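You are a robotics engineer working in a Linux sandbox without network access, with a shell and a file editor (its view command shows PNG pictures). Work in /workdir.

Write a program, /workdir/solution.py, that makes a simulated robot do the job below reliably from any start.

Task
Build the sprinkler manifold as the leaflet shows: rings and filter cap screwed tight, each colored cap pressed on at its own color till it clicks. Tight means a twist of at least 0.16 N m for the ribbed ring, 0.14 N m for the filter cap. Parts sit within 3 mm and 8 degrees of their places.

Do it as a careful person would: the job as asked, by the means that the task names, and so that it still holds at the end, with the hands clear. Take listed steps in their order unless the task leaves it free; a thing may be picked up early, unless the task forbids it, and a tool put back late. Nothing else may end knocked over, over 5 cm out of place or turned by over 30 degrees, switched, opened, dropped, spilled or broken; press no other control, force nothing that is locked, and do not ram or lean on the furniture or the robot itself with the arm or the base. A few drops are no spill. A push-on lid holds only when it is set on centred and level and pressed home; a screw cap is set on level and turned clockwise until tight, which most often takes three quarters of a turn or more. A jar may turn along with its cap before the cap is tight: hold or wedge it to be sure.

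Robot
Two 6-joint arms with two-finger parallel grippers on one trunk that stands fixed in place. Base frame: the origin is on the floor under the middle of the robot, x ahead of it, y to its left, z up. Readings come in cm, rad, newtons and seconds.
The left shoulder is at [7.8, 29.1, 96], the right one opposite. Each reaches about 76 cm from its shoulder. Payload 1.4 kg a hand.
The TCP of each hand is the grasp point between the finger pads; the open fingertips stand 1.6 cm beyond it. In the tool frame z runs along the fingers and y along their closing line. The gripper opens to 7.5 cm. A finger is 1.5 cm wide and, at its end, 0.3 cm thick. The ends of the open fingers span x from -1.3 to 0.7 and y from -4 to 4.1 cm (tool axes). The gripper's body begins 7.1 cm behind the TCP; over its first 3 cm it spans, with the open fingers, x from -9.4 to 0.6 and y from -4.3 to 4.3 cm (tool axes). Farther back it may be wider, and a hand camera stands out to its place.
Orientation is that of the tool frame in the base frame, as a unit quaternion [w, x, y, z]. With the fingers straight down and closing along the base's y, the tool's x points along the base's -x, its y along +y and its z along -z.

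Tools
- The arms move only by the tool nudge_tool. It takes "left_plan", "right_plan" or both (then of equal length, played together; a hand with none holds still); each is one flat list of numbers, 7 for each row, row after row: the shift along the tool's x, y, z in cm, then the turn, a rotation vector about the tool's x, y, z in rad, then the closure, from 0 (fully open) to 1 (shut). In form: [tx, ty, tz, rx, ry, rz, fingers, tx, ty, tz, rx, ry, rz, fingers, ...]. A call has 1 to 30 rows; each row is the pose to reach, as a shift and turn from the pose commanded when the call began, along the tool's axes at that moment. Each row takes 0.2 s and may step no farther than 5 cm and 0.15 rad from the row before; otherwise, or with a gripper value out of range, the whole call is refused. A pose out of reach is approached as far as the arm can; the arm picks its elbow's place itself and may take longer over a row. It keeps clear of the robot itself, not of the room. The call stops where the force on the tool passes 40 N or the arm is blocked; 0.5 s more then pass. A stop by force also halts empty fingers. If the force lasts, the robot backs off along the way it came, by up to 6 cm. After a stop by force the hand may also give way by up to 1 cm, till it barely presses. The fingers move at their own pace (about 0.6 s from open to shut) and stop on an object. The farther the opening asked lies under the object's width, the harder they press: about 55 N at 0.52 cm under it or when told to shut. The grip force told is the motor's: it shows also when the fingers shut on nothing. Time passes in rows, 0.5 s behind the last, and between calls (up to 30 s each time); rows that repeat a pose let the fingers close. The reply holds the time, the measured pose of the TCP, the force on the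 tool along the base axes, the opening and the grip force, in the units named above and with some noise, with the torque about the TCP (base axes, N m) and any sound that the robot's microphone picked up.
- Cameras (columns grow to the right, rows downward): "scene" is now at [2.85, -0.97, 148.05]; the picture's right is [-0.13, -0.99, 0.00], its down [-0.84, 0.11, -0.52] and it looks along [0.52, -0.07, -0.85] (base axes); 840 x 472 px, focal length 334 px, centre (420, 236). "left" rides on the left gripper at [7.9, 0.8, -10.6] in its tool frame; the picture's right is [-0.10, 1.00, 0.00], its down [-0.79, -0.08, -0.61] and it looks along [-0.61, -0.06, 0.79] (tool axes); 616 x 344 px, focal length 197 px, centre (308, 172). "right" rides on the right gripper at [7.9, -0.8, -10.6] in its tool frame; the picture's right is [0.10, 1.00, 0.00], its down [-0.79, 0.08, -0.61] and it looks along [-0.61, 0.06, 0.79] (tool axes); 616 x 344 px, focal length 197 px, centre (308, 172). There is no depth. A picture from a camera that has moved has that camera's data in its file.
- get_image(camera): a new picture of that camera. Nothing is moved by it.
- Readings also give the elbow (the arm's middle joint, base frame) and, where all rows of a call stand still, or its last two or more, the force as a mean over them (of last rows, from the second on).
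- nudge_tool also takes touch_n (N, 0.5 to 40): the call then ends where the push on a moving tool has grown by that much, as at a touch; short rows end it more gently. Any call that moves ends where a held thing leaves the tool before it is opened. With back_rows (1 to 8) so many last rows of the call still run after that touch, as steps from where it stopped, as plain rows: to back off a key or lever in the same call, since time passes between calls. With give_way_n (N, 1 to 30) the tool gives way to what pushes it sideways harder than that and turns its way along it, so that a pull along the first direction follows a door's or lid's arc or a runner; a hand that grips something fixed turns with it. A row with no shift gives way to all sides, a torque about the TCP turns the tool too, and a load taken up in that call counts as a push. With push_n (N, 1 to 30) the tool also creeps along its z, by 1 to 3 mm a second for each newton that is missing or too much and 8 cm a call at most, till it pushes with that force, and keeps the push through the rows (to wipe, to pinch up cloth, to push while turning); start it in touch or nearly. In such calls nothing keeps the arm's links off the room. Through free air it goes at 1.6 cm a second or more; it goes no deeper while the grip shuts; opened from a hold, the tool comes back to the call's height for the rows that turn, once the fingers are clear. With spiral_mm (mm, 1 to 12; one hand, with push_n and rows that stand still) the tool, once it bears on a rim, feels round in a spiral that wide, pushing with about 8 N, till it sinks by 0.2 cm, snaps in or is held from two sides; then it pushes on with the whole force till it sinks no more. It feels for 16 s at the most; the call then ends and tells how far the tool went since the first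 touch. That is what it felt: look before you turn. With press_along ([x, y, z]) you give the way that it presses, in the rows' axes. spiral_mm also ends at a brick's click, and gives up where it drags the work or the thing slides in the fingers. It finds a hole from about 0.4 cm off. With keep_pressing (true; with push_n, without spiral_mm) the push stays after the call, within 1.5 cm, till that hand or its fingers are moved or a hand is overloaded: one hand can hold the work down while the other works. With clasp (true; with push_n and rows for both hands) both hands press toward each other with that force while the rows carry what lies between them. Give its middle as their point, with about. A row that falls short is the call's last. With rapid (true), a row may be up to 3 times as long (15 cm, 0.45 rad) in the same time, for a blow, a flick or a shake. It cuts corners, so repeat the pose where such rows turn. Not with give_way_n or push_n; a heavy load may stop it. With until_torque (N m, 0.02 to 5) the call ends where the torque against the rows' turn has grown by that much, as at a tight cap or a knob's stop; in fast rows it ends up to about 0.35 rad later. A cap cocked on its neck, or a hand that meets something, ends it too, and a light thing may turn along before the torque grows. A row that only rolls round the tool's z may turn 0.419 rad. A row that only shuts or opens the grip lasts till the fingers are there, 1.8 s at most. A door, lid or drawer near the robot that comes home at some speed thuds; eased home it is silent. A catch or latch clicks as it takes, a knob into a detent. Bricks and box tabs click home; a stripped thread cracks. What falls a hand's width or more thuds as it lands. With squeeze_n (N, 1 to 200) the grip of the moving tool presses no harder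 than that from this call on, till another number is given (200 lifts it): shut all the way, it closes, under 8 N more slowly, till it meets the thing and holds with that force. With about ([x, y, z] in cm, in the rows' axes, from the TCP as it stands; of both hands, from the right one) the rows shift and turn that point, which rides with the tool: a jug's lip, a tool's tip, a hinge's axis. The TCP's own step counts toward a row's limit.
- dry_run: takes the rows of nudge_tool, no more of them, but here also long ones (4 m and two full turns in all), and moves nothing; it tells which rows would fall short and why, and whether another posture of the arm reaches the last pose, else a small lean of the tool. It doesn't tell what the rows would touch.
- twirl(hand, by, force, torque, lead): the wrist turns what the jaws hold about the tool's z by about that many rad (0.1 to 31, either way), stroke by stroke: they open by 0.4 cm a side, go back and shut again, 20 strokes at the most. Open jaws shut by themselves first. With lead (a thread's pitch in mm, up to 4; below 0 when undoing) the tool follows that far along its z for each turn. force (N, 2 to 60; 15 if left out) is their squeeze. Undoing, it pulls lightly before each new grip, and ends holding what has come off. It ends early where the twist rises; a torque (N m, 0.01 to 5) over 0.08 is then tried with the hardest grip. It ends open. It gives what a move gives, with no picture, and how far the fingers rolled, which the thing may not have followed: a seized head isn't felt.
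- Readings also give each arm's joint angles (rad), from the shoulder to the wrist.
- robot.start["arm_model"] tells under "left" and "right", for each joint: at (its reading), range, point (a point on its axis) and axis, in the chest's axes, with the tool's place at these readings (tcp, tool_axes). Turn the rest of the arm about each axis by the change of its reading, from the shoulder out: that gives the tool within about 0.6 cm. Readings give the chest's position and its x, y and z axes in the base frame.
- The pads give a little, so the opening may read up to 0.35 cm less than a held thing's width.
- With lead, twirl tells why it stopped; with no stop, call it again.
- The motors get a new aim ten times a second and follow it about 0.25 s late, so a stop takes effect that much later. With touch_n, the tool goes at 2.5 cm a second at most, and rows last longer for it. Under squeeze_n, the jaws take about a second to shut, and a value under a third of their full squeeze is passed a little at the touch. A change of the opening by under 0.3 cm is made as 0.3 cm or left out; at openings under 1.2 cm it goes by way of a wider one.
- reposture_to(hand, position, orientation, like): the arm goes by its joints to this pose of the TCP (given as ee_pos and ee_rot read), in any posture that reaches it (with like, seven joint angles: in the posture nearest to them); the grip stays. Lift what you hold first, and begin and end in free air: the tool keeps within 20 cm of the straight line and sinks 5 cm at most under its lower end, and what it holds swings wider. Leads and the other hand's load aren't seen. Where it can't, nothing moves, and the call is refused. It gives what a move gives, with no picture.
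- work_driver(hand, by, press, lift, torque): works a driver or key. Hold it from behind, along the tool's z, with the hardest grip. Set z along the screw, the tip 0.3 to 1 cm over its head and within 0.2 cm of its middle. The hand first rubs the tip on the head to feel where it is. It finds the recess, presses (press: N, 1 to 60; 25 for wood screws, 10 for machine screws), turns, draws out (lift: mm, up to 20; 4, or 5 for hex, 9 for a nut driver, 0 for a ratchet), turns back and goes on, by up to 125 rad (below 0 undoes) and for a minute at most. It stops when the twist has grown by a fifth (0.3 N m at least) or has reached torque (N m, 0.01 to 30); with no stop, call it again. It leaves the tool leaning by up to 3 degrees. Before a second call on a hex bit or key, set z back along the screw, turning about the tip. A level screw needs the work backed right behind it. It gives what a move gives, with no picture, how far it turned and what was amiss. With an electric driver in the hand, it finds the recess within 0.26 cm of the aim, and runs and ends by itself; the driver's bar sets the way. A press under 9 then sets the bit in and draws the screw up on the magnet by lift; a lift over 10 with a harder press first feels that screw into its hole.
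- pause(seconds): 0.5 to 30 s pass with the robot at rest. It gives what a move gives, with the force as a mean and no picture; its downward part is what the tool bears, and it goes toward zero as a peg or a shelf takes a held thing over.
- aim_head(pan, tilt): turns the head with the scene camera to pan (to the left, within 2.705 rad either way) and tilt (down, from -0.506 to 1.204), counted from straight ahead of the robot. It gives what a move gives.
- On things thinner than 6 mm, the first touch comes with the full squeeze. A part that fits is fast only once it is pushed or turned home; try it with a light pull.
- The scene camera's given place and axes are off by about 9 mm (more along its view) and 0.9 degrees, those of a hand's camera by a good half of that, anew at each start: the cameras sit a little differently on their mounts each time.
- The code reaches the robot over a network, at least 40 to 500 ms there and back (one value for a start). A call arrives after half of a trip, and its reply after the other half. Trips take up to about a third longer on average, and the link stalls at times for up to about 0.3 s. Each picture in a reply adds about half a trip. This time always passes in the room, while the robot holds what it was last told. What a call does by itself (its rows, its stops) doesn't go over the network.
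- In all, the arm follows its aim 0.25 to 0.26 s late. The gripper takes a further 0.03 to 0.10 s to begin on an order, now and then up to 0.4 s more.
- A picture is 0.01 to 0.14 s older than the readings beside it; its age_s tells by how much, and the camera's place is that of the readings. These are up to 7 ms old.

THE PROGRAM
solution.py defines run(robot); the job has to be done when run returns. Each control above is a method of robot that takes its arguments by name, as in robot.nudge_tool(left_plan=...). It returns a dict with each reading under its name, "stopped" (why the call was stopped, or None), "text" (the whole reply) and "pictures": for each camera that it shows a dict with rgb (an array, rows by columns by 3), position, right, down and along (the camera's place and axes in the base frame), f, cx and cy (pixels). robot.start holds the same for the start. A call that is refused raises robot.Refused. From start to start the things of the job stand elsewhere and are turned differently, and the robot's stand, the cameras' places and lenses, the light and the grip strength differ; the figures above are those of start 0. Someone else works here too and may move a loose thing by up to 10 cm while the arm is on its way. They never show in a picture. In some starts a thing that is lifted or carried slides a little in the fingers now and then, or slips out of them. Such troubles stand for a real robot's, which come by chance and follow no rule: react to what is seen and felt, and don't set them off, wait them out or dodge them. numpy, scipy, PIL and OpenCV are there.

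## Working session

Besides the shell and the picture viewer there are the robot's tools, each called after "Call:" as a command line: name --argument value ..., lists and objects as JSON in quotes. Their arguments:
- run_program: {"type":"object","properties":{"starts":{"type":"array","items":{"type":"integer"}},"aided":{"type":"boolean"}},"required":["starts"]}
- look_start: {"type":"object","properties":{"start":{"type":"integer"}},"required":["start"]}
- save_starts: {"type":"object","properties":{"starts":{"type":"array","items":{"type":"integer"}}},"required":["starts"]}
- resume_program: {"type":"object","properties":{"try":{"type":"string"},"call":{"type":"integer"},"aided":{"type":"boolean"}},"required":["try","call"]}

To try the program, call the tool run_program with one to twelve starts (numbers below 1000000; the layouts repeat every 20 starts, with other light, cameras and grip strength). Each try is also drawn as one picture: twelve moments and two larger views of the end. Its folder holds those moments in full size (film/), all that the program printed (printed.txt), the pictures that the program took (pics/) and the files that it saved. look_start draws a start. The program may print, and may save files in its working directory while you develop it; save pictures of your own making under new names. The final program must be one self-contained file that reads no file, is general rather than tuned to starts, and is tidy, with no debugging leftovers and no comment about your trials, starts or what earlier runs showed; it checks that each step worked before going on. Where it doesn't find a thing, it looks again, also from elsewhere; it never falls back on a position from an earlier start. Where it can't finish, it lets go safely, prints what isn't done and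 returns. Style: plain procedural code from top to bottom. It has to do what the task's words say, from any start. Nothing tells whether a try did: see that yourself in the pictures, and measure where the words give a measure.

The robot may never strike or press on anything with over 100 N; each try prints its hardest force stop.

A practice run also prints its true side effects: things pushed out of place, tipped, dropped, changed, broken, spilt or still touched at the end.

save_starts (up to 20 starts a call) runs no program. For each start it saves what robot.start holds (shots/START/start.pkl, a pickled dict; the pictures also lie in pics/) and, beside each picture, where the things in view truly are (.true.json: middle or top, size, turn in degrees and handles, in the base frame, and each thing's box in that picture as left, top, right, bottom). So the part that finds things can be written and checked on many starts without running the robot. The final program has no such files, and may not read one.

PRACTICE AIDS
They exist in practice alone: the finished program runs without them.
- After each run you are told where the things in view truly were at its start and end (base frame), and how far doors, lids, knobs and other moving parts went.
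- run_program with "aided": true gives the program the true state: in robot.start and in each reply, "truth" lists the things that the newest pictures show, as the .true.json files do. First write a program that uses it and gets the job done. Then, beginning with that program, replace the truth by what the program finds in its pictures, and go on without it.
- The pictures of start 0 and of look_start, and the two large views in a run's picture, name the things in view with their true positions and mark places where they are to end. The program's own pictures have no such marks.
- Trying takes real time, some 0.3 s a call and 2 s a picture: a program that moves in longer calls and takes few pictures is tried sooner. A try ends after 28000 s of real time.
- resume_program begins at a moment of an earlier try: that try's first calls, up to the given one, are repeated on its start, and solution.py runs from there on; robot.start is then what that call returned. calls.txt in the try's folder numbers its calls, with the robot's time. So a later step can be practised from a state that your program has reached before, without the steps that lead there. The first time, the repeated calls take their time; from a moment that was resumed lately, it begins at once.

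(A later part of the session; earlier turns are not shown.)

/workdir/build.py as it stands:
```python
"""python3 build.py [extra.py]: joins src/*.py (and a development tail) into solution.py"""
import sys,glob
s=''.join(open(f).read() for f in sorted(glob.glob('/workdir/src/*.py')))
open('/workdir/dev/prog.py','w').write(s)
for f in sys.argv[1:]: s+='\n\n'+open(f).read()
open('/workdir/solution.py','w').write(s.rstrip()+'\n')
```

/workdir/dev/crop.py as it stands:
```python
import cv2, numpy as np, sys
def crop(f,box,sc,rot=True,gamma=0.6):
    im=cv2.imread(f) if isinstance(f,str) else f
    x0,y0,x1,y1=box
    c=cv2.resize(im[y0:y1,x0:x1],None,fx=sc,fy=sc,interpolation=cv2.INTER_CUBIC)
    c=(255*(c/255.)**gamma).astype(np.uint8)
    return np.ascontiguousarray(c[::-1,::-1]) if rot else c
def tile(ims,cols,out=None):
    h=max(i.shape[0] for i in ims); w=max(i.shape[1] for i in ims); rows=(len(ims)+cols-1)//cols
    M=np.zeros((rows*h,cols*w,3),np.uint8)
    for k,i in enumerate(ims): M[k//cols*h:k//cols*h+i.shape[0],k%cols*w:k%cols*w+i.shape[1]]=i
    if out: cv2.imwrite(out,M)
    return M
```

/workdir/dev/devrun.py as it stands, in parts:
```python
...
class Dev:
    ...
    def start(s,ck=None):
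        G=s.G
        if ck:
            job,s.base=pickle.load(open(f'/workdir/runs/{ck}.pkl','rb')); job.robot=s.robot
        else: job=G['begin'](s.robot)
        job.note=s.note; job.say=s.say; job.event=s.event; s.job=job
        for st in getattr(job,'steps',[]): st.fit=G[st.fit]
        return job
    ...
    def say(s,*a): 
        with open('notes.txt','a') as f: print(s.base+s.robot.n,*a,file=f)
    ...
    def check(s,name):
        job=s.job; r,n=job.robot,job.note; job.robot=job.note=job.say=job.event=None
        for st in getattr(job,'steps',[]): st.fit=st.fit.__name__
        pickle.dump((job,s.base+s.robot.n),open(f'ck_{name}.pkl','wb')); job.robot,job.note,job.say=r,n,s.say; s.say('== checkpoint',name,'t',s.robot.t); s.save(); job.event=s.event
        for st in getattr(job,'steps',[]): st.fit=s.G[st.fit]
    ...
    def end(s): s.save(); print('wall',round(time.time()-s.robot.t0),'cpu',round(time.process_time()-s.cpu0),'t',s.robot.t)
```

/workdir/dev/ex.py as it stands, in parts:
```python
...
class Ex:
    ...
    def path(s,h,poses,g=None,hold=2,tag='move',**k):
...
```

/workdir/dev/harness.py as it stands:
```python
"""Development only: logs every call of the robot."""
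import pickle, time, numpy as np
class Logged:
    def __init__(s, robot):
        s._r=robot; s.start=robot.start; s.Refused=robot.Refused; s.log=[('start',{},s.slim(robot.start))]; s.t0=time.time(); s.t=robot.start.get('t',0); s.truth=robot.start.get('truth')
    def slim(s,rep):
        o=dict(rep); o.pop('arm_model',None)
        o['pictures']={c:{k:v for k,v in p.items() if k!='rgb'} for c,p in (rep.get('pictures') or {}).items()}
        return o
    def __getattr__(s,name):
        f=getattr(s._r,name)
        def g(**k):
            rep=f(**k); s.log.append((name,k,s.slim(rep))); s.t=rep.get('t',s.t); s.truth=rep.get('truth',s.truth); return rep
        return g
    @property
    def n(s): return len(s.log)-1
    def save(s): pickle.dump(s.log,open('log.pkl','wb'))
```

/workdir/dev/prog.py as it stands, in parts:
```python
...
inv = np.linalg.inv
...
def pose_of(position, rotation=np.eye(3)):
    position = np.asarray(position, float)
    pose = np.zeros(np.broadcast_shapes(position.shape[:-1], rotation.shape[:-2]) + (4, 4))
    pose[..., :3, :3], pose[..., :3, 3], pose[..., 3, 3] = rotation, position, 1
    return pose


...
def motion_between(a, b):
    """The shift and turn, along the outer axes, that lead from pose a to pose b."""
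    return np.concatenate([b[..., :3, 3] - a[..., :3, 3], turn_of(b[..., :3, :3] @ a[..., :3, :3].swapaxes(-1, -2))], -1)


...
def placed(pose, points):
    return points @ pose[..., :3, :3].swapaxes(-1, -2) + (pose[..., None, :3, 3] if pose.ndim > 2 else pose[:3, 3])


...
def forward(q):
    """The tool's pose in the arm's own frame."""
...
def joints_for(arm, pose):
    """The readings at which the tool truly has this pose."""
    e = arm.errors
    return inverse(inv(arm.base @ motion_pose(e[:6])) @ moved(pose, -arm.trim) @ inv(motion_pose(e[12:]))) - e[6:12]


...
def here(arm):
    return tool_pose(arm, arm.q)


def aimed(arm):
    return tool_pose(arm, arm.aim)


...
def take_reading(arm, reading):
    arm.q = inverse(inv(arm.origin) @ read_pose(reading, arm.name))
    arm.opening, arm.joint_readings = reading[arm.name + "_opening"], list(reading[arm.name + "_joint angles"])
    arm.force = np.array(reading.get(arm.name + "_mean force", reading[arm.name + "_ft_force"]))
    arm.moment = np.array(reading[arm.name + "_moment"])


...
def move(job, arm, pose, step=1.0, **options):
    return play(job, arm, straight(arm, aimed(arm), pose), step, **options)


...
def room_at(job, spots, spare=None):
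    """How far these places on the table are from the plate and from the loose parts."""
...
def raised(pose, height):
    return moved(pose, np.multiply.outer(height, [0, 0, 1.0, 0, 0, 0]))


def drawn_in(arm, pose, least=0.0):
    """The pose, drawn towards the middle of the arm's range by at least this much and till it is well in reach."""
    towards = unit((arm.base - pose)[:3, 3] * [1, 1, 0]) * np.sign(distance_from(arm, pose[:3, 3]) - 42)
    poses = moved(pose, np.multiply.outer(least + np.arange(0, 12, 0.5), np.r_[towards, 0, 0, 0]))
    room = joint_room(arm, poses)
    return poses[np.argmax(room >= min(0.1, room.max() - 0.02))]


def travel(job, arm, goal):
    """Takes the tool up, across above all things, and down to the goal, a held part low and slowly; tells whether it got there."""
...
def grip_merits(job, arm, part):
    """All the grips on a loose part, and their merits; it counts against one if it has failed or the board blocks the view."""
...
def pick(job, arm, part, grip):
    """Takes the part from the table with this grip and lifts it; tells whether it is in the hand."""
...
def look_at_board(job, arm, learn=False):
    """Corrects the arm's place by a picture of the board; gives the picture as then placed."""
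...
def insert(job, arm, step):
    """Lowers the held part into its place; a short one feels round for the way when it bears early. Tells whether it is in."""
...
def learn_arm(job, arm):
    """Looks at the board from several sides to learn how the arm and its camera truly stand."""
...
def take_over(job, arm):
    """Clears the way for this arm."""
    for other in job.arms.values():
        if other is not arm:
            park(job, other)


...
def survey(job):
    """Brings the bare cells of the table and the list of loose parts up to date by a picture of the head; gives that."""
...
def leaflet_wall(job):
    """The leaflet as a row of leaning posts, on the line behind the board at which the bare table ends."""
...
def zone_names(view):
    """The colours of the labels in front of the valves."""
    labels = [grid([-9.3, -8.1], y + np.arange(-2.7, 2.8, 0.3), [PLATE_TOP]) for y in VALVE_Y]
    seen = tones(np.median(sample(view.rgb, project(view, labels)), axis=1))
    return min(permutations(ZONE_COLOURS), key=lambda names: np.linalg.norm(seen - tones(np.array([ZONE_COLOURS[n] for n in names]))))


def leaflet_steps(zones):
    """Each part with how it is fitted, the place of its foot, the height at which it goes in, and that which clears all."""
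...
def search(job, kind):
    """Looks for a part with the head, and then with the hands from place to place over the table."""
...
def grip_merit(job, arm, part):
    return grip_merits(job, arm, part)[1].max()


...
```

Call:
resume_program --try "036_start100" --call 490 --aided true

```text
start 100: the program ran to its end; ended at 839 s after 65 calls; force stops 0; side effects: none; picture: runs/037_start100/film.png
truly, at the start (base frame, cm): valve diaphragm middle [48.3, 21.3, 74.8], turned 151.0 degrees; valve spring middle [35.2, 12.6, 74.8], turned 22.0 degrees; valve bonnet middle [35.8, -0.4, 75.3], turned 65.0 degrees; solenoid coil middle [34.4, -10.7, 75.5], turned 156.0 degrees; valve diaphragm middle [49.3, 14.0, 74.8], turned -108.0 degrees; valve spring middle [66.4, -21.6, 74.8], turned 136.0 degrees; valve bonnet middle [77.0, 25.1, 75.3], turned -143.0 degrees; solenoid coil middle [40.4, -51.7, 75.5], turned 128.0 degrees; valve diaphragm middle [58.6, 28.9, 74.8], turned -154.0 degrees; valve spring middle [38.8, -25.1, 74.8], turned -170.0 degrees; valve bonnet middle [77.0, 13.8, 75.3], turned 40.0 degrees; solenoid coil middle [57.9, -39.7, 75.5], turned -153.0 degrees; filter screen middle [64.8, 15.5, 76.8], turned 4.0 degrees; ribbed ring middle [42.7, -42.1, 74.7], turned 164.0 degrees; red zone cap middle [34.3, -25.2, 74.7], turned -141.0 degrees; ribbed ring middle [57.5, -51.6, 74.7], turned -29.0 degrees
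truly, at the end (base frame, cm): valve bonnet middle [54.1, -10.0, 80.9], turned 42.0 degrees; solenoid coil middle [34.4, -10.7, 75.5], turned 156.0 degrees; valve bonnet middle [54.0, -18.7, 80.9], turned 150.0 degrees; solenoid coil middle [40.4, -51.7, 75.5], turned 128.0 degrees; valve bonnet middle [54.0, -27.4, 80.9], turned -26.0 degrees; solenoid coil middle [57.9, -39.7, 75.5], turned -153.0 degrees; filter screen middle [54.1, -1.1, 79.0], turned -15.0 degrees; ribbed ring middle [42.7, -42.1, 74.7], turned 164.0 degrees; red zone cap middle [34.3, -25.2, 74.7], turned -141.0 degrees; ribbed ring middle [57.5, -51.6, 74.7], turned -29.0 degrees; blue zone cap middle [40.4, -34.9, 74.7], turned -106.0 degrees; ribbed ring middle [67.0, -34.5, 74.7], turned 134.0 degrees; yellow zone cap middle [37.5, -16.0, 74.7], turned 18.0 degrees; filter cap middle [43.8, 31.2, 75.5], turned -95.0 degrees; manifold leaflet middle [85.0, -18.7, 87.3], turned -96.0 degrees
wall 94 cpu 5 t 839.0
```

Call:
resume_program --try "036_start112" --call 449 --aided true

```text
start 112: the program ran to its end; ended at 726 s after 68 calls; force stops 0; side effects: none; picture: runs/038_start112/film.png
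truly, at the start (base frame, cm): valve diaphragm middle [38.1, -5.3, 74.8], turned 44.0 degrees; valve spring middle [44.2, -5.2, 74.8], turned 76.0 degrees; valve bonnet middle [72.5, 1.2, 75.3], turned 27.0 degrees; solenoid coil middle [51.8, -60.3, 75.5], turned 169.0 degrees; valve diaphragm middle [48.5, 19.9, 74.8], turned -21.0 degrees; valve spring middle [32.0, -41.8, 74.8], turned -90.0 degrees; valve bonnet middle [35.7, -13.7, 75.3], turned 77.0 degrees; solenoid coil middle [38.1, -45.4, 75.5], turned -81.0 degrees; valve diaphragm middle [49.7, -3.9, 74.8], turned -74.0 degrees; valve bonnet middle [63.8, -1.4, 75.3], turned -22.0 degrees; solenoid coil middle [57.4, -71.7, 75.5], turned 43.0 degrees; filter screen middle [48.2, 10.3, 76.8], turned -2.0 degrees; ribbed ring middle [43.3, -58.7, 74.7], turned -114.0 degrees; red zone cap middle [38.5, -28.2, 74.7], turned 53.0 degrees; ribbed ring middle [59.3, -58.8, 74.7], turned -161.0 degrees; blue zone cap middle [38.1, -50.2, 74.7], turned 23.0 degrees
truly, at the end (base frame, cm): valve bonnet middle [53.9, -42.3, 80.9], turned -45.0 degrees; solenoid coil middle [51.8, -60.3, 75.5], turned 169.0 degrees; valve bonnet middle [54.0, -25.0, 80.9], turned 53.0 degrees; solenoid coil middle [38.1, -45.4, 75.5], turned -81.0 degrees; valve bonnet middle [54.0, -33.6, 80.9], turned -53.0 degrees; solenoid coil middle [57.4, -71.7, 75.5], turned 43.0 degrees; filter screen middle [54.1, -16.0, 79.0], turned -29.0 degrees; ribbed ring middle [43.3, -58.7, 74.7], turned -114.0 degrees; red zone cap middle [38.5, -28.2, 74.7], turned 53.0 degrees; ribbed ring middle [59.3, -58.8, 74.7], turned -161.0 degrees; blue zone cap middle [38.1, -50.2, 74.7], turned 23.0 degrees; ribbed ring middle [74.6, -59.2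, 74.7], turned 86.0 degrees; yellow zone cap middle [33.2, -29.5, 74.7], turned -54.0 degrees; filter cap middle [53.9, 3.7, 75.5], turned 114.0 degrees; manifold leaflet middle [84.5, -29.6, 87.3], turned -107.0 degrees
wall 99 cpu 4 t 725.7
```

```bash
cd /workdir; for r in 037_start100 038_start112; do grep -vE "renew|stock|held|above|seen" runs/$r/notes.txt | cut -c1-150; done
```

```text
490 == checkpoint 9 t 723.4
490 plan rake 0.35814642747292497 left [24.61 28.1   0.  ] [-7.84  1.58  0.  ]
493 rake [24.54 27.8   0.  ] [21.3  28.48  7.19]
493 table bonnet [24.57 27.77  0.06] d [ 0.03 -0.03  0.06] [-0. -0.  0.] 138 0.87 T [77.0, 13.8] 0.0 0
496 rake [24.58 27.77  0.  ] [24.28 27.76  4.58]
496 table bonnet [24.74 27.77 -0.02] d [ 0.17  0.   -0.02] [-0.  0. -0.] 168 0.88 T [77.0, 13.8] 0.0 0
499 raked [17.46 28.89  3.08] [24.31 27.85  3.66] [ 3.2 -0.2 -2.2]
502 stage bonnet [-15.5   9.5   0. ] 2.1000000000000005
502 take bonnet left [18.3  29.07  0.  ] 0.9
504 table bonnet [18.46 29.04  0.06] d [ 0.16 -0.03  0.06] [-0. -0.  0.] 154 0.83 T [70.8, 14.8] 0.0 0
507 table bonnet [18.44 29.08 -0.06] d [-0.01  0.04 -0.06] [-0. -0. -0.] 171 0.77 T [70.8, 14.8] 0.0 0
510 table bonnet [18.45 29.14  0.  ] d [-0.04  0.08  0.  ] [-0. -0.  0.] 202 0.77 T [70.8, 14.8] 0.0 0
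513 route 10.0 4
521 down [-15.33   9.35  -0.01] F [-1.  1.  4.] tilt 0.9
524 take bonnet right [-15.33   9.35  -0.  ] 0.2
526 table bonnet [-15.19   9.07   0.13] d [-0.11 -0.13  0.13] [ 0. -0. -0.] 122 1.0 T [37.3, -5.1] 0.0 0
530 table bonnet [-15.14   9.01   0.05] d [-0.   -0.1   0.05] [ 0. -0. -0.] 130 0.98 T [37.3, -5.1] 0.0 0
533 table bonnet [-15.15   8.99   0.05] d [-0.03 -0.06  0.05] [ 0. -0. -0.] 148 0.98 T [37.3, -5.1] 0.0 0
536 route 10.0 4
555 placed bonnet [  1.6  -13.1    5.64] d [-0.   -0.01 -0.  ] [-0. -0.  0.] 60 0.83 T [54.0, -27.4] 5.6 0
555 likeness 0.98
555 end 10
449 == checkpoint 9 t 611.3
449 plan rake 0.768745412590875 left [20.06 30.54  0.  ] [-5.51  2.37  0.  ]
453 rake [17.68 31.35  0.  ] [17.88 31.56  6.99]
453 table bonnet [17.66 31.43 -0.08] d [-0.02  0.08 -0.08] [-0. -0. -0.] 104 0.65 T [72.5, 1.2] 0.0 0
455 rake [17.23 31.3   0.  ] [18.25 31.28  4.69]
455 table bonnet [17.43 31.36 -0.19] d [ 0.2   0.06 -0.19] [-0. -0. -0.] 111 0.61 T [72.5, 1.2] 0.0 0
458 raked [14.05 32.98  2.68] [17.83 31.17  3.66] [-0.8  0.2 -0.7]
462 stage bonnet [-12.5  24.5   0. ] 2.0500000000000003
462 take bonnet left [16.05 31.79  0.  ] 0.95
465 table bonnet [15.31 33.26 -0.34] d [ 0.58 -0.21 -0.34] [ 0. -0. -0.] 140 0.79 T [68.5, 2.6] 0.0 0
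468 table bonnet [15.12 33.44 -0.05] d [-0.12  0.15 -0.05] [-0. -0. -0.] 169 0.75 T [68.5, 2.6] 0.0 0
470 table bonnet [15.03 33.47  0.01] d [-0.23  0.11  0.01] [ 0. -0.  0.] 215 0.83 T [68.5, 2.6] 0.0 0
473 route 4.0 1
478 down [-12.3   24.27   0.37] F [-2.  2.  3.] tilt 0.95
481 take bonnet right [-12.3   24.27   0.  ] 0.25
483 table bonnet [-11.28  23.29   0.05] d [-0.   -0.09  0.05] [ 0. -0. -0.] 121 1.0 T [40.9, -6.1] 0.0 0
488 table bonnet [-11.27  23.27   0.06] d [-0.01 -0.02  0.06] [ 0. -0. -0.] 131 0.98 T [40.9, -6.1] 0.0 0
493 table bonnet [-11.28  23.25   0.04] d [-0.02 -0.04  0.04] [0. 0. 0.] 137 0.99 T [40.9, -6.1] 0.0 0
496 route 10.0 4
517 placed bonnet [  1.57 -13.02   5.64] d [-0.03  0.07  0.  ] [-0. -0.  0.] 58 0.77 T [53.9, -42.3] 5.6 0
517 likeness 0.96
517 end 10
```

```bash
cd /workdir; cat > exp/drop.py <<'EOF'
import sys; sys.path.insert(0,'/workdir/dev')
from devrun import Dev
import os,re
def run(robot):
    dev=Dev(robot,globals()); job=dev.start(None); start=int(re.search(r'start(\d+)',os.getcwd()).group(1))
    H=4.0 if start<200 else 10.0
    try:
        job.steps = leaflet_steps(zone_names(survey(job)))
        job.walls = leaflet_wall(job)
        for arm in job.arms.values(): learn_arm(job, arm)
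        todo=[p for p in job.loose if max(grip_merit(job,a,p) for a in job.arms.values())>0.8]
        for k,part in enumerate(todo):
            arm=max(job.arms.values(),key=lambda a:grip_merit(job,a,part)); take_over(job,arm)
            poses,m=grip_merits(job,arm,part); at=part.at.copy()
            if not pick(job,arm,part,poses[m.argmax()]): continue
            d=np.array([0,1.0,0])*(1 if room_at(job,at+[0,3,0])>room_at(job,at-[0,3,0]) else -1)
            move(job,arm,raised(pose_of(-4*d)@aimed(arm),H-2))
            P=pose_of(np.outer(np.arange(1,5)*2.0,d))@aimed(arm); q=joints_for(arm,P)
            rows=motion_between(np.eye(4),inv(forward(arm.aim))@forward(q))
            c=1-(arm.opening+0.6)/7.5
            rep=job.robot.nudge_tool(**{arm.name+'_plan':np.c_[rows,[1,c,c,c]].ravel().tolist()})
            take_reading(arm,rep); arm.aim=q[-1]; arm.closure=c; arm.held=None
            job.robot.pause(seconds=2)
            T=job.robot.get_image(camera=arm.name)['truth']; T=T['things'] if isinstance(T,dict) else T
            c=[(np.linalg.norm((placed(job.room,np.array(t['centre']))-at)[:2]),t) for t in T if part.kind.split()[0] in t['name'].split() and (part.kind=='filter cap')==(t['name']=='filter cap')]
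            dd,t=min(c,key=lambda x:x[0]) if c else (-1,{})
            dev.say('DROP',part.kind,'tool tilt',np.arccos(-here(arm)[2,2]).round(2),'dist',round(dd,1),t.get('centre'),t.get('tilt'))
            if c: job.loose.append(SimpleNamespace(kind=part.kind,at=placed(job.room,np.array(t['centre']))*[1,1,0]))
            move(job,arm,raised(aimed(arm),4))
        dev.check(1); survey(job); dev.check(2)
    finally: dev.end()
EOF
python3 build.py exp/drop.py
```

```text
(no output)
```

Call:
run_program --starts '[103,203]' --aided true

```text
start 103: the program ran to its end; ended at 605 s after 379 calls; force stops 0; side effects: none; picture: runs/039_start103/film.png
truly, at the start (base frame, cm): valve diaphragm middle [37.5, 5.1, 74.8], turned -114.0 degrees; valve spring middle [31.7, 5.0, 74.8], turned -53.0 degrees; valve bonnet middle [33.9, 13.7, 75.3], turned 163.0 degrees; solenoid coil middle [32.3, -45.8, 75.5], turned 41.0 degrees; valve diaphragm middle [32.4, -11.2, 74.8], turned 54.0 degrees; valve spring middle [30.8, -19.1, 74.8], turned -88.0 degrees; valve bonnet middle [55.4, 27.2, 75.3], turned 150.0 degrees; solenoid coil middle [39.9, -52.7, 75.5], turned -86.0 degrees; valve diaphragm middle [74.4, 8.9, 74.8], turned 23.0 degrees; valve spring middle [27.3, -34.2, 74.8], turned 167.0 degrees; valve bonnet middle [53.1, 15.7, 75.3], turned -16.0 degrees; solenoid coil middle [54.4, -48.8, 75.5], turned 50.0 degrees; filter screen middle [60.7, -5.1, 76.8], turned -86.0 degrees; ribbed ring middle [43.6, -43.4, 74.7], turned -26.0 degrees; red zone cap middle [33.7, -29.9, 74.7], turned 52.0 degrees; ribbed ring middle [59.2, -40.1, 74.7], turned 68.0 degrees
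truly, at the end (base frame, cm): valve diaphragm middle [37.5, 6.9, 74.8], turned -115.0 degrees; valve spring middle [29.5, 5.6, 74.9], turned -53.0 degrees; valve bonnet middle [34.7, 11.3, 75.3], turned 156.0 degrees; solenoid coil middle [31.2, -49.0, 75.4], turned -12.0 degrees; valve diaphragm middle [32.4, -13.5, 74.8], turned 54.0 degrees; valve spring middle [28.5, -16.1, 74.9], turned -103.0 degrees; valve bonnet middle [56.8, 24.7, 75.3], turned 155.0 degrees; solenoid coil middle [43.2, -50.2, 75.4], turned -83.0 degrees; valve diaphragm middle [74.4, 8.9, 74.8], turned 23.0 degrees; valve spring middle [27.1, -31.8, 74.8], turned 168.0 degrees; valve bonnet middle [49.4, 24.2, 75.3], turned -15.0 degrees; solenoid coil middle [54.2, -45.7, 75.5], turned 51.0 degrees; filter screen middle [56.3, -3.2, 76.4], turned -87.0 degrees; ribbed ring middle [43.6, -41.5, 74.7], turned -27.0 degrees; red zone cap middle [33.7, -32.1, 74.7], turned 51.0 degrees; ribbed ring middle [60.4, -38.2, 74.7], turned 67.0 degrees
wall 436 cpu 17 t 605.0

start 203: the program ran to its end; ended at 690 s after 391 calls; force stops 0; side effects: sv cap yellow on the floor; picture: runs/039_start203/film.png
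truly, at the start (base frame, cm): valve diaphragm middle [37.5, 5.1, 74.8], turned -114.0 degrees; valve spring middle [31.7, 5.0, 74.8], turned -53.0 degrees; valve bonnet middle [33.9, 13.7, 75.3], turned 163.0 degrees; solenoid coil middle [32.3, -45.8, 75.5], turned 41.0 degrees; valve diaphragm middle [32.4, -11.2, 74.8], turned 54.0 degrees; valve spring middle [30.8, -19.1, 74.8], turned -88.0 degrees; valve bonnet middle [55.4, 27.2, 75.3], turned 150.0 degrees; solenoid coil middle [39.9, -52.7, 75.5], turned -86.0 degrees; valve diaphragm middle [74.4, 8.9, 74.8], turned 23.0 degrees; valve spring middle [27.3, -34.2, 74.8], turned 167.0 degrees; valve bonnet middle [53.1, 15.7, 75.3], turned -16.0 degrees; solenoid coil middle [54.4, -48.8, 75.5], turned 50.0 degrees; filter screen middle [60.7, -5.1, 76.8], turned -86.0 degrees; ribbed ring middle [43.6, -43.4, 74.7], turned -26.0 degrees; red zone cap middle [33.7, -29.9, 74.7], turned 52.0 degrees; ribbed ring middle [59.2, -40.1, 74.7], turned 68.0 degrees
truly, at the end (base frame, cm): 
wall 499 cpu 17 t 688.9
```

```bash
cd /workdir; grep -h DROP runs/039_start103/notes.txt | cut -c1-120; echo; grep -h DROP runs/039_start203/notes.txt | cut -c1-120; tail -2 runs/039_start203/notes.txt | cut -c1-600
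```

```text
50 DROP red cap tool tilt 0.01 dist 4.1 [33.7, -32.1, 74.7] 0
71 DROP blue cap tool tilt 0.0 dist -1 None None
90 DROP bonnet tool tilt 0.0 dist 4.4 [34.7, 11.3, 75.3] 0
114 DROP yellow cap tool tilt 0.0 dist -1 None None
131 DROP filter cap tool tilt 0.26 dist -1 None None
148 DROP bonnet tool tilt 0.2 dist 4.5 [56.8, 24.7, 75.3] 0
174 DROP diaphragm tool tilt 0.0 dist 0.5 [37.5, 6.9, 74.8] 0
189 DROP ring tool tilt 0.01 dist 0.4 [43.6, -41.5, 74.7] 0
205 DROP ring tool tilt 0.35 dist 18.3 [43.6, -41.5, 74.7] 0
222 DROP coil tool tilt 0.0 dist 3.2 [43.2, -50.2, 75.4] 90
237 DROP coil tool tilt 0.26 dist 1.4 [54.2, -45.7, 75.5] 0
256 DROP coil tool tilt 0.01 dist 5.1 [31.2, -49.0, 75.4] 90
273 DROP screen tool tilt 0.6 dist 5.0 [56.3, -3.2, 76.4] 89
297 DROP diaphragm tool tilt 0.0 dist 4.2 [32.4, -13.5, 74.8] 0
314 DROP ring tool tilt 0.35 dist 1.0 [60.4, -38.2, 74.7] 0
340 DROP spring tool tilt 0.01 dist 0.9 [27.1, -31.8, 74.8] 0
358 DROP spring tool tilt 0.0 dist 3.1 [29.5, 5.6, 74.9] 90
376 DROP spring tool tilt 0.05 dist 3.0 [28.5, -16.1, 74.9] 90

55 DROP red cap tool tilt 0.01 dist 4.9 [36.5, -31.7, 75.1] 120
70 DROP blue cap tool tilt 0.01 dist -1 None None
92 DROP yellow cap tool tilt 0.0 dist -1 None None
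117 DROP diaphragm tool tilt 0.0 dist 2.0 [37.3, 3.0, 74.8] 0
131 DROP filter cap tool tilt 0.27 dist -1 None None
147 DROP bonnet tool tilt 0.0 dist 8.7 [36.1, 19.3, 75.8] 123
173 DROP diaphragm tool tilt 0.0 dist 3.6 [33.6, -13.7, 74.8] 0
188 DROP ring tool tilt 0.01 dist 3.6 [43.5, -42.3, 74.7] 0
203 DROP bonnet tool tilt 0.19 dist 5.3 [51.7, 19.0, 75.3] 0
220 DROP bonnet tool tilt 0.19 dist -1 None None
238 DROP ring tool tilt 0.36 dist -1 None None
253 DROP coil tool tilt 0.01 dist -1 None None
269 DROP coil tool tilt 0.01 dist -1 None None
284 DROP coil tool tilt 0.26 dist -1 None None
299 DROP screen tool tilt 0.59 dist -1 None None
321 DROP spring tool tilt 0.0 dist -1 None None
339 DROP ring tool tilt 0.35 dist -1 None None
361 DROP spring tool tilt 0.01 dist -1 None None
388 DROP spring tool tilt 0.0 dist -1 None None
391 stock [('blue cap', -13, -15), ('diaphragm', -10, 22), ('diaphragm', -14, 6), ('diaphragm', 27, 28), ('ring', 6, -39), ('bonnet', 4, 38), ('coil', -17, -28), ('ring', -4, -23), ('bonnet', 0, 43), ('screen', 15, 15), ('ring', 17, -20), ('filter cap', 9, 21), ('coil', 9, -30), ('coil', -9, -31), ('red cap', -11, -13), ('bonnet', -11, 39), ('spring', -16, 2), ('spring', -16, 21)]
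391 == checkpoint 2 t 688.9
```

```bash
cd /workdir/dev; cat show.py | cut -c1-240; ls ../runs/039_start103/pics | tail -3; python3 - <<'EOF'
import cv2,glob,numpy as np
ims=[]
for r in ('039_start103','039_start203'):
    f=sorted(glob.glob(f'/workdir/runs/{r}/pics/*scene*.png'))[-1]; im=cv2.imread(f); print(f)
    ims.append(cv2.resize(im[130:340,230:650],None,fx=2.6,fy=2.6,interpolation=cv2.INTER_CUBIC))
cv2.imwrite('/workdir/pics/m1.png',np.vstack(ims))
EOF
```

```text
import sys; sys.path.insert(0,'/workdir/dev')
from prog import *
from crop import tile
import pickle,json,glob
np.set_printoptions(precision=2,suppress=True,linewidth=200)
_idx={}
def load(run,n):
    if run not in _idx:
        log=pickle.load(open(f'/workdir/runs/{run}/log.pkl','rb'))
        fs=sorted([f for f in glob.glob(f'/workdir/runs/{run}/pics/*.png') if '/000_' not in f],key=lambda f:int(f.split('/')[-1].split('_')[0]))
        ns=[i for i,l in enumerate(log) if l[0]=='get_image']; k=len(log[0][2]['pictures']) if len(fs)>len(ns) and not glob.glob(f'/workdir/runs/{run}/pics/000_*') or len(fs)==len(ns)+1 else 0; fs=fs[k:]
        _idx[run]=dict(zip(ns,fs))
    return cv2.imread(_idx[run][n])[...,::-1].copy()
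def vw(rgb,cam,f):
    h,w=rgb.shape[:2]
    return SimpleNamespace(rgb=rgb.astype(np.float32),f=f,centre=np.array([w/2,h/2]),C=cam[:3,3],R=cam[:3,:3],hidden=np.zeros((h,w),np.uint8))
def draw(v,pts=None,sc=2,box=None,gamma=0.7,rot=True,col=(255,0,255)):
    h,w=v.rgb.shape[:2]; x0,y0,x1,y1=box or (0,0,w,h)
    im=cv2.warpAffine(v.rgb,np.array([[sc,0,-sc*x0+(sc-1)/2],[0,sc,-sc*y0+(sc-1)/2.]]),(int((x1-x0)*sc),int((y1-y0)*sc)),flags=cv2.INTER_CUBIC)
    im=np.ascontiguousarray((255*(np.clip(im,0,255)/255)**gamma).astype(np.uint8)[...,::-1])
    for P,c in (pts if isinstance(pts,list) else [(pts,col)]):
        if P is None or len(P)==0: continue
        for u in (project(v,P)-[x0,y0])*sc-0.5:
            if np.abs(u).max()<5000: cv2.circle(im,tuple(int(round(a*4)) for a in u),4,c,-1,cv2.LINE_AA,2)
    return np.ascontiguousarray(im[::-1,::-1]) if rot else im
def edges(v,tubes,boxes=BOARD_BOXES,gap=4): return clear_edges(v,*outline(v,tubes,boxes,gap),tubes,boxes)[0]
422_right.png
426_scene.json
426_scene.png
/workdir/runs/039_start103/pics/426_scene.png
/workdir/runs/039_start203/pics/440_scene.png
```

View /workdir/pics/m1.png

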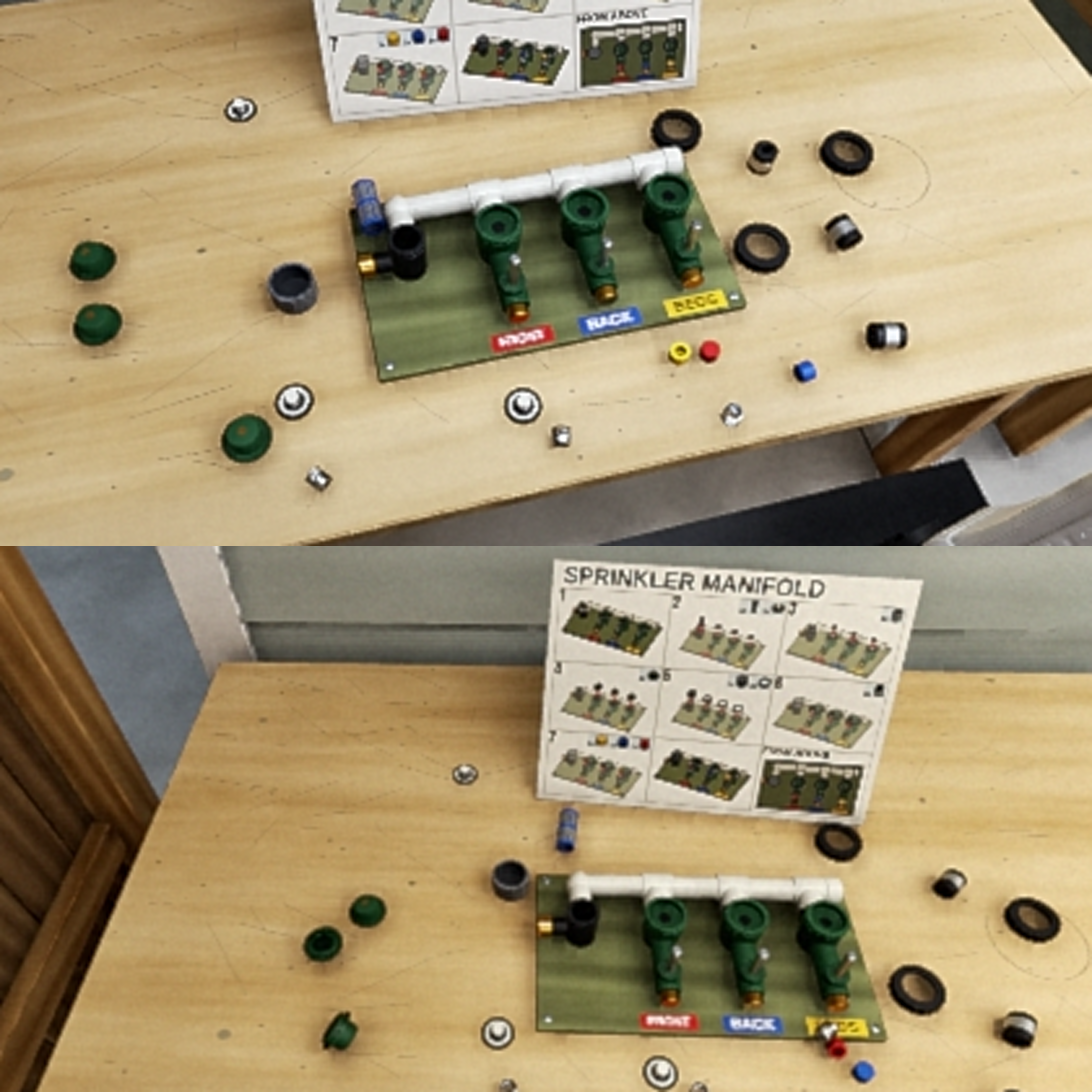

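```bash
cd /workdir; for f in runs/0[2-3]*/notes.txt; do n=$(grep -c " take " $f); s=$(grep -c "left the tool" $f); [ $n -ge 10 ] || [ $s -gt 0 ] && echo -n "$(echo $f | cut -d/ -f2):$n/$s "; done; echo; grep -h checkpoint runs/039_start*/notes.txt; cat > exp/lookall.py <<'EOF'
import sys; sys.path.insert(0,'/workdir/dev')
from devrun import Dev
import os,re,pickle
def run(robot):
    start=int(re.search(r'start(\d+)',os.getcwd()).group(1))
    dev=Dev(robot,globals()); job=dev.start(f'039_start{start}/ck_2'); out=[]
    try:
        for part in list(job.loose):
            arm=max(job.arms.values(),key=lambda a:grip_merit(job,a,part)); poses,m=grip_merits(job,arm,part)
            if m.max()<0: continue
            take_over(job,arm); grip=poses[m.argmax()]; arm.closure=0.0
            travel(job, arm, drawn_in(arm, raised(grip, 6)))
            for k in range(2):
                v=look_at_board(job,arm); T=dev.robot.truth; T=T['things'] if isinstance(T,dict) else T
                v.rgb=v.rgb.astype(np.uint8); out.append((part.kind,part.at.copy(),v,T,arm.sighted,k))
                if k==0: move(job,arm,drawn_in(arm,raised(grip,3)))
        pickle.dump(out,open('looks.pkl','wb'))
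    finally: dev.end()
EOF
python3 build.py exp/lookall.py
```

```text
021_start0:22/0 021_start14:13/0 021_start2:31/0 021_start3:19/0 021_start6:15/0 021_start9:11/0 026_start0:15/0 026_start10:12/0 026_start14:16/0 026_start17:25/0 026_start3:32/0 026_start6:10/0 027_start1:27/1 027_start11:28/0 027_start13:26/0 027_start2:20/0 027_start4:11/0 027_start5:27/0 027_start8:19/0 028_start8:11/0 029_start18:18/0 029_start8:25/0 031_start14:26/0 031_start15:22/0 031_start16:28/0 031_start18:14/0 031_start19:26/1 031_start2:26/0 031_start4:27/0 031_start7:19/0 036_start100:13/0 036_start101:27/0 036_start103:23/0 036_start104:25/1 036_start105:26/0 036_start106:24/0 036_start109:7/1 036_start110:9/1 036_start111:28/0 036_start112:12/0 036_start113:26/0 036_start117:25/0 
377 == checkpoint 1 t 599.2
379 == checkpoint 2 t 605.0
389 == checkpoint 1 t 684.5
391 == checkpoint 2 t 688.9
```

```bash
cd /workdir; ls; ls runs | tail -20; wc -l src/*.py exp/*.py; cat build.py
```

```text
build.py
dev
exp
mm.py
pics
runs
shots
solution.py
src
src_old1
src_old2
start0
032_start18
033_start18
034_start7
035_start18
036_start100
036_start101
036_start103
036_start104
036_start105
036_start106
036_start109
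036_start110
036_start111
036_start112
036_start113
036_start117
037_start100
038_start112
039_start103
039_start203
   146 src/10_model.py
   210 src/20_vision.py
   128 src/25_parts.py
   260 src/30_arm.py
   114 src/40_space.py
   541 src/50_handle.py
   280 src/60_main.py
    15 exp/body.py
    20 exp/cam.py
    31 exp/drop.py
    23 exp/e1.py
    36 exp/e2.py
    31 exp/e3.py
    35 exp/e4.py
    28 exp/e5.py
    19 exp/full.py
    18 exp/lookall.py
    14 exp/one.py
    21 exp/osc.py
    25 exp/pick.py
    21 exp/rk.py
    23 exp/stiff.py
    32 exp/survey.py
    14 exp/x1.py
  2085 total
"""python3 build.py [extra.py]: joins src/*.py (and a development tail) into solution.py"""
import sys,glob
s=''.join(open(f).read() for f in sorted(glob.glob('/workdir/src/*.py')))
open('/workdir/dev/prog.py','w').write(s)
for f in sys.argv[1:]: s+='\n\n'+open(f).read()
open('/workdir/solution.py','w').write(s.rstrip()+'\n')
```

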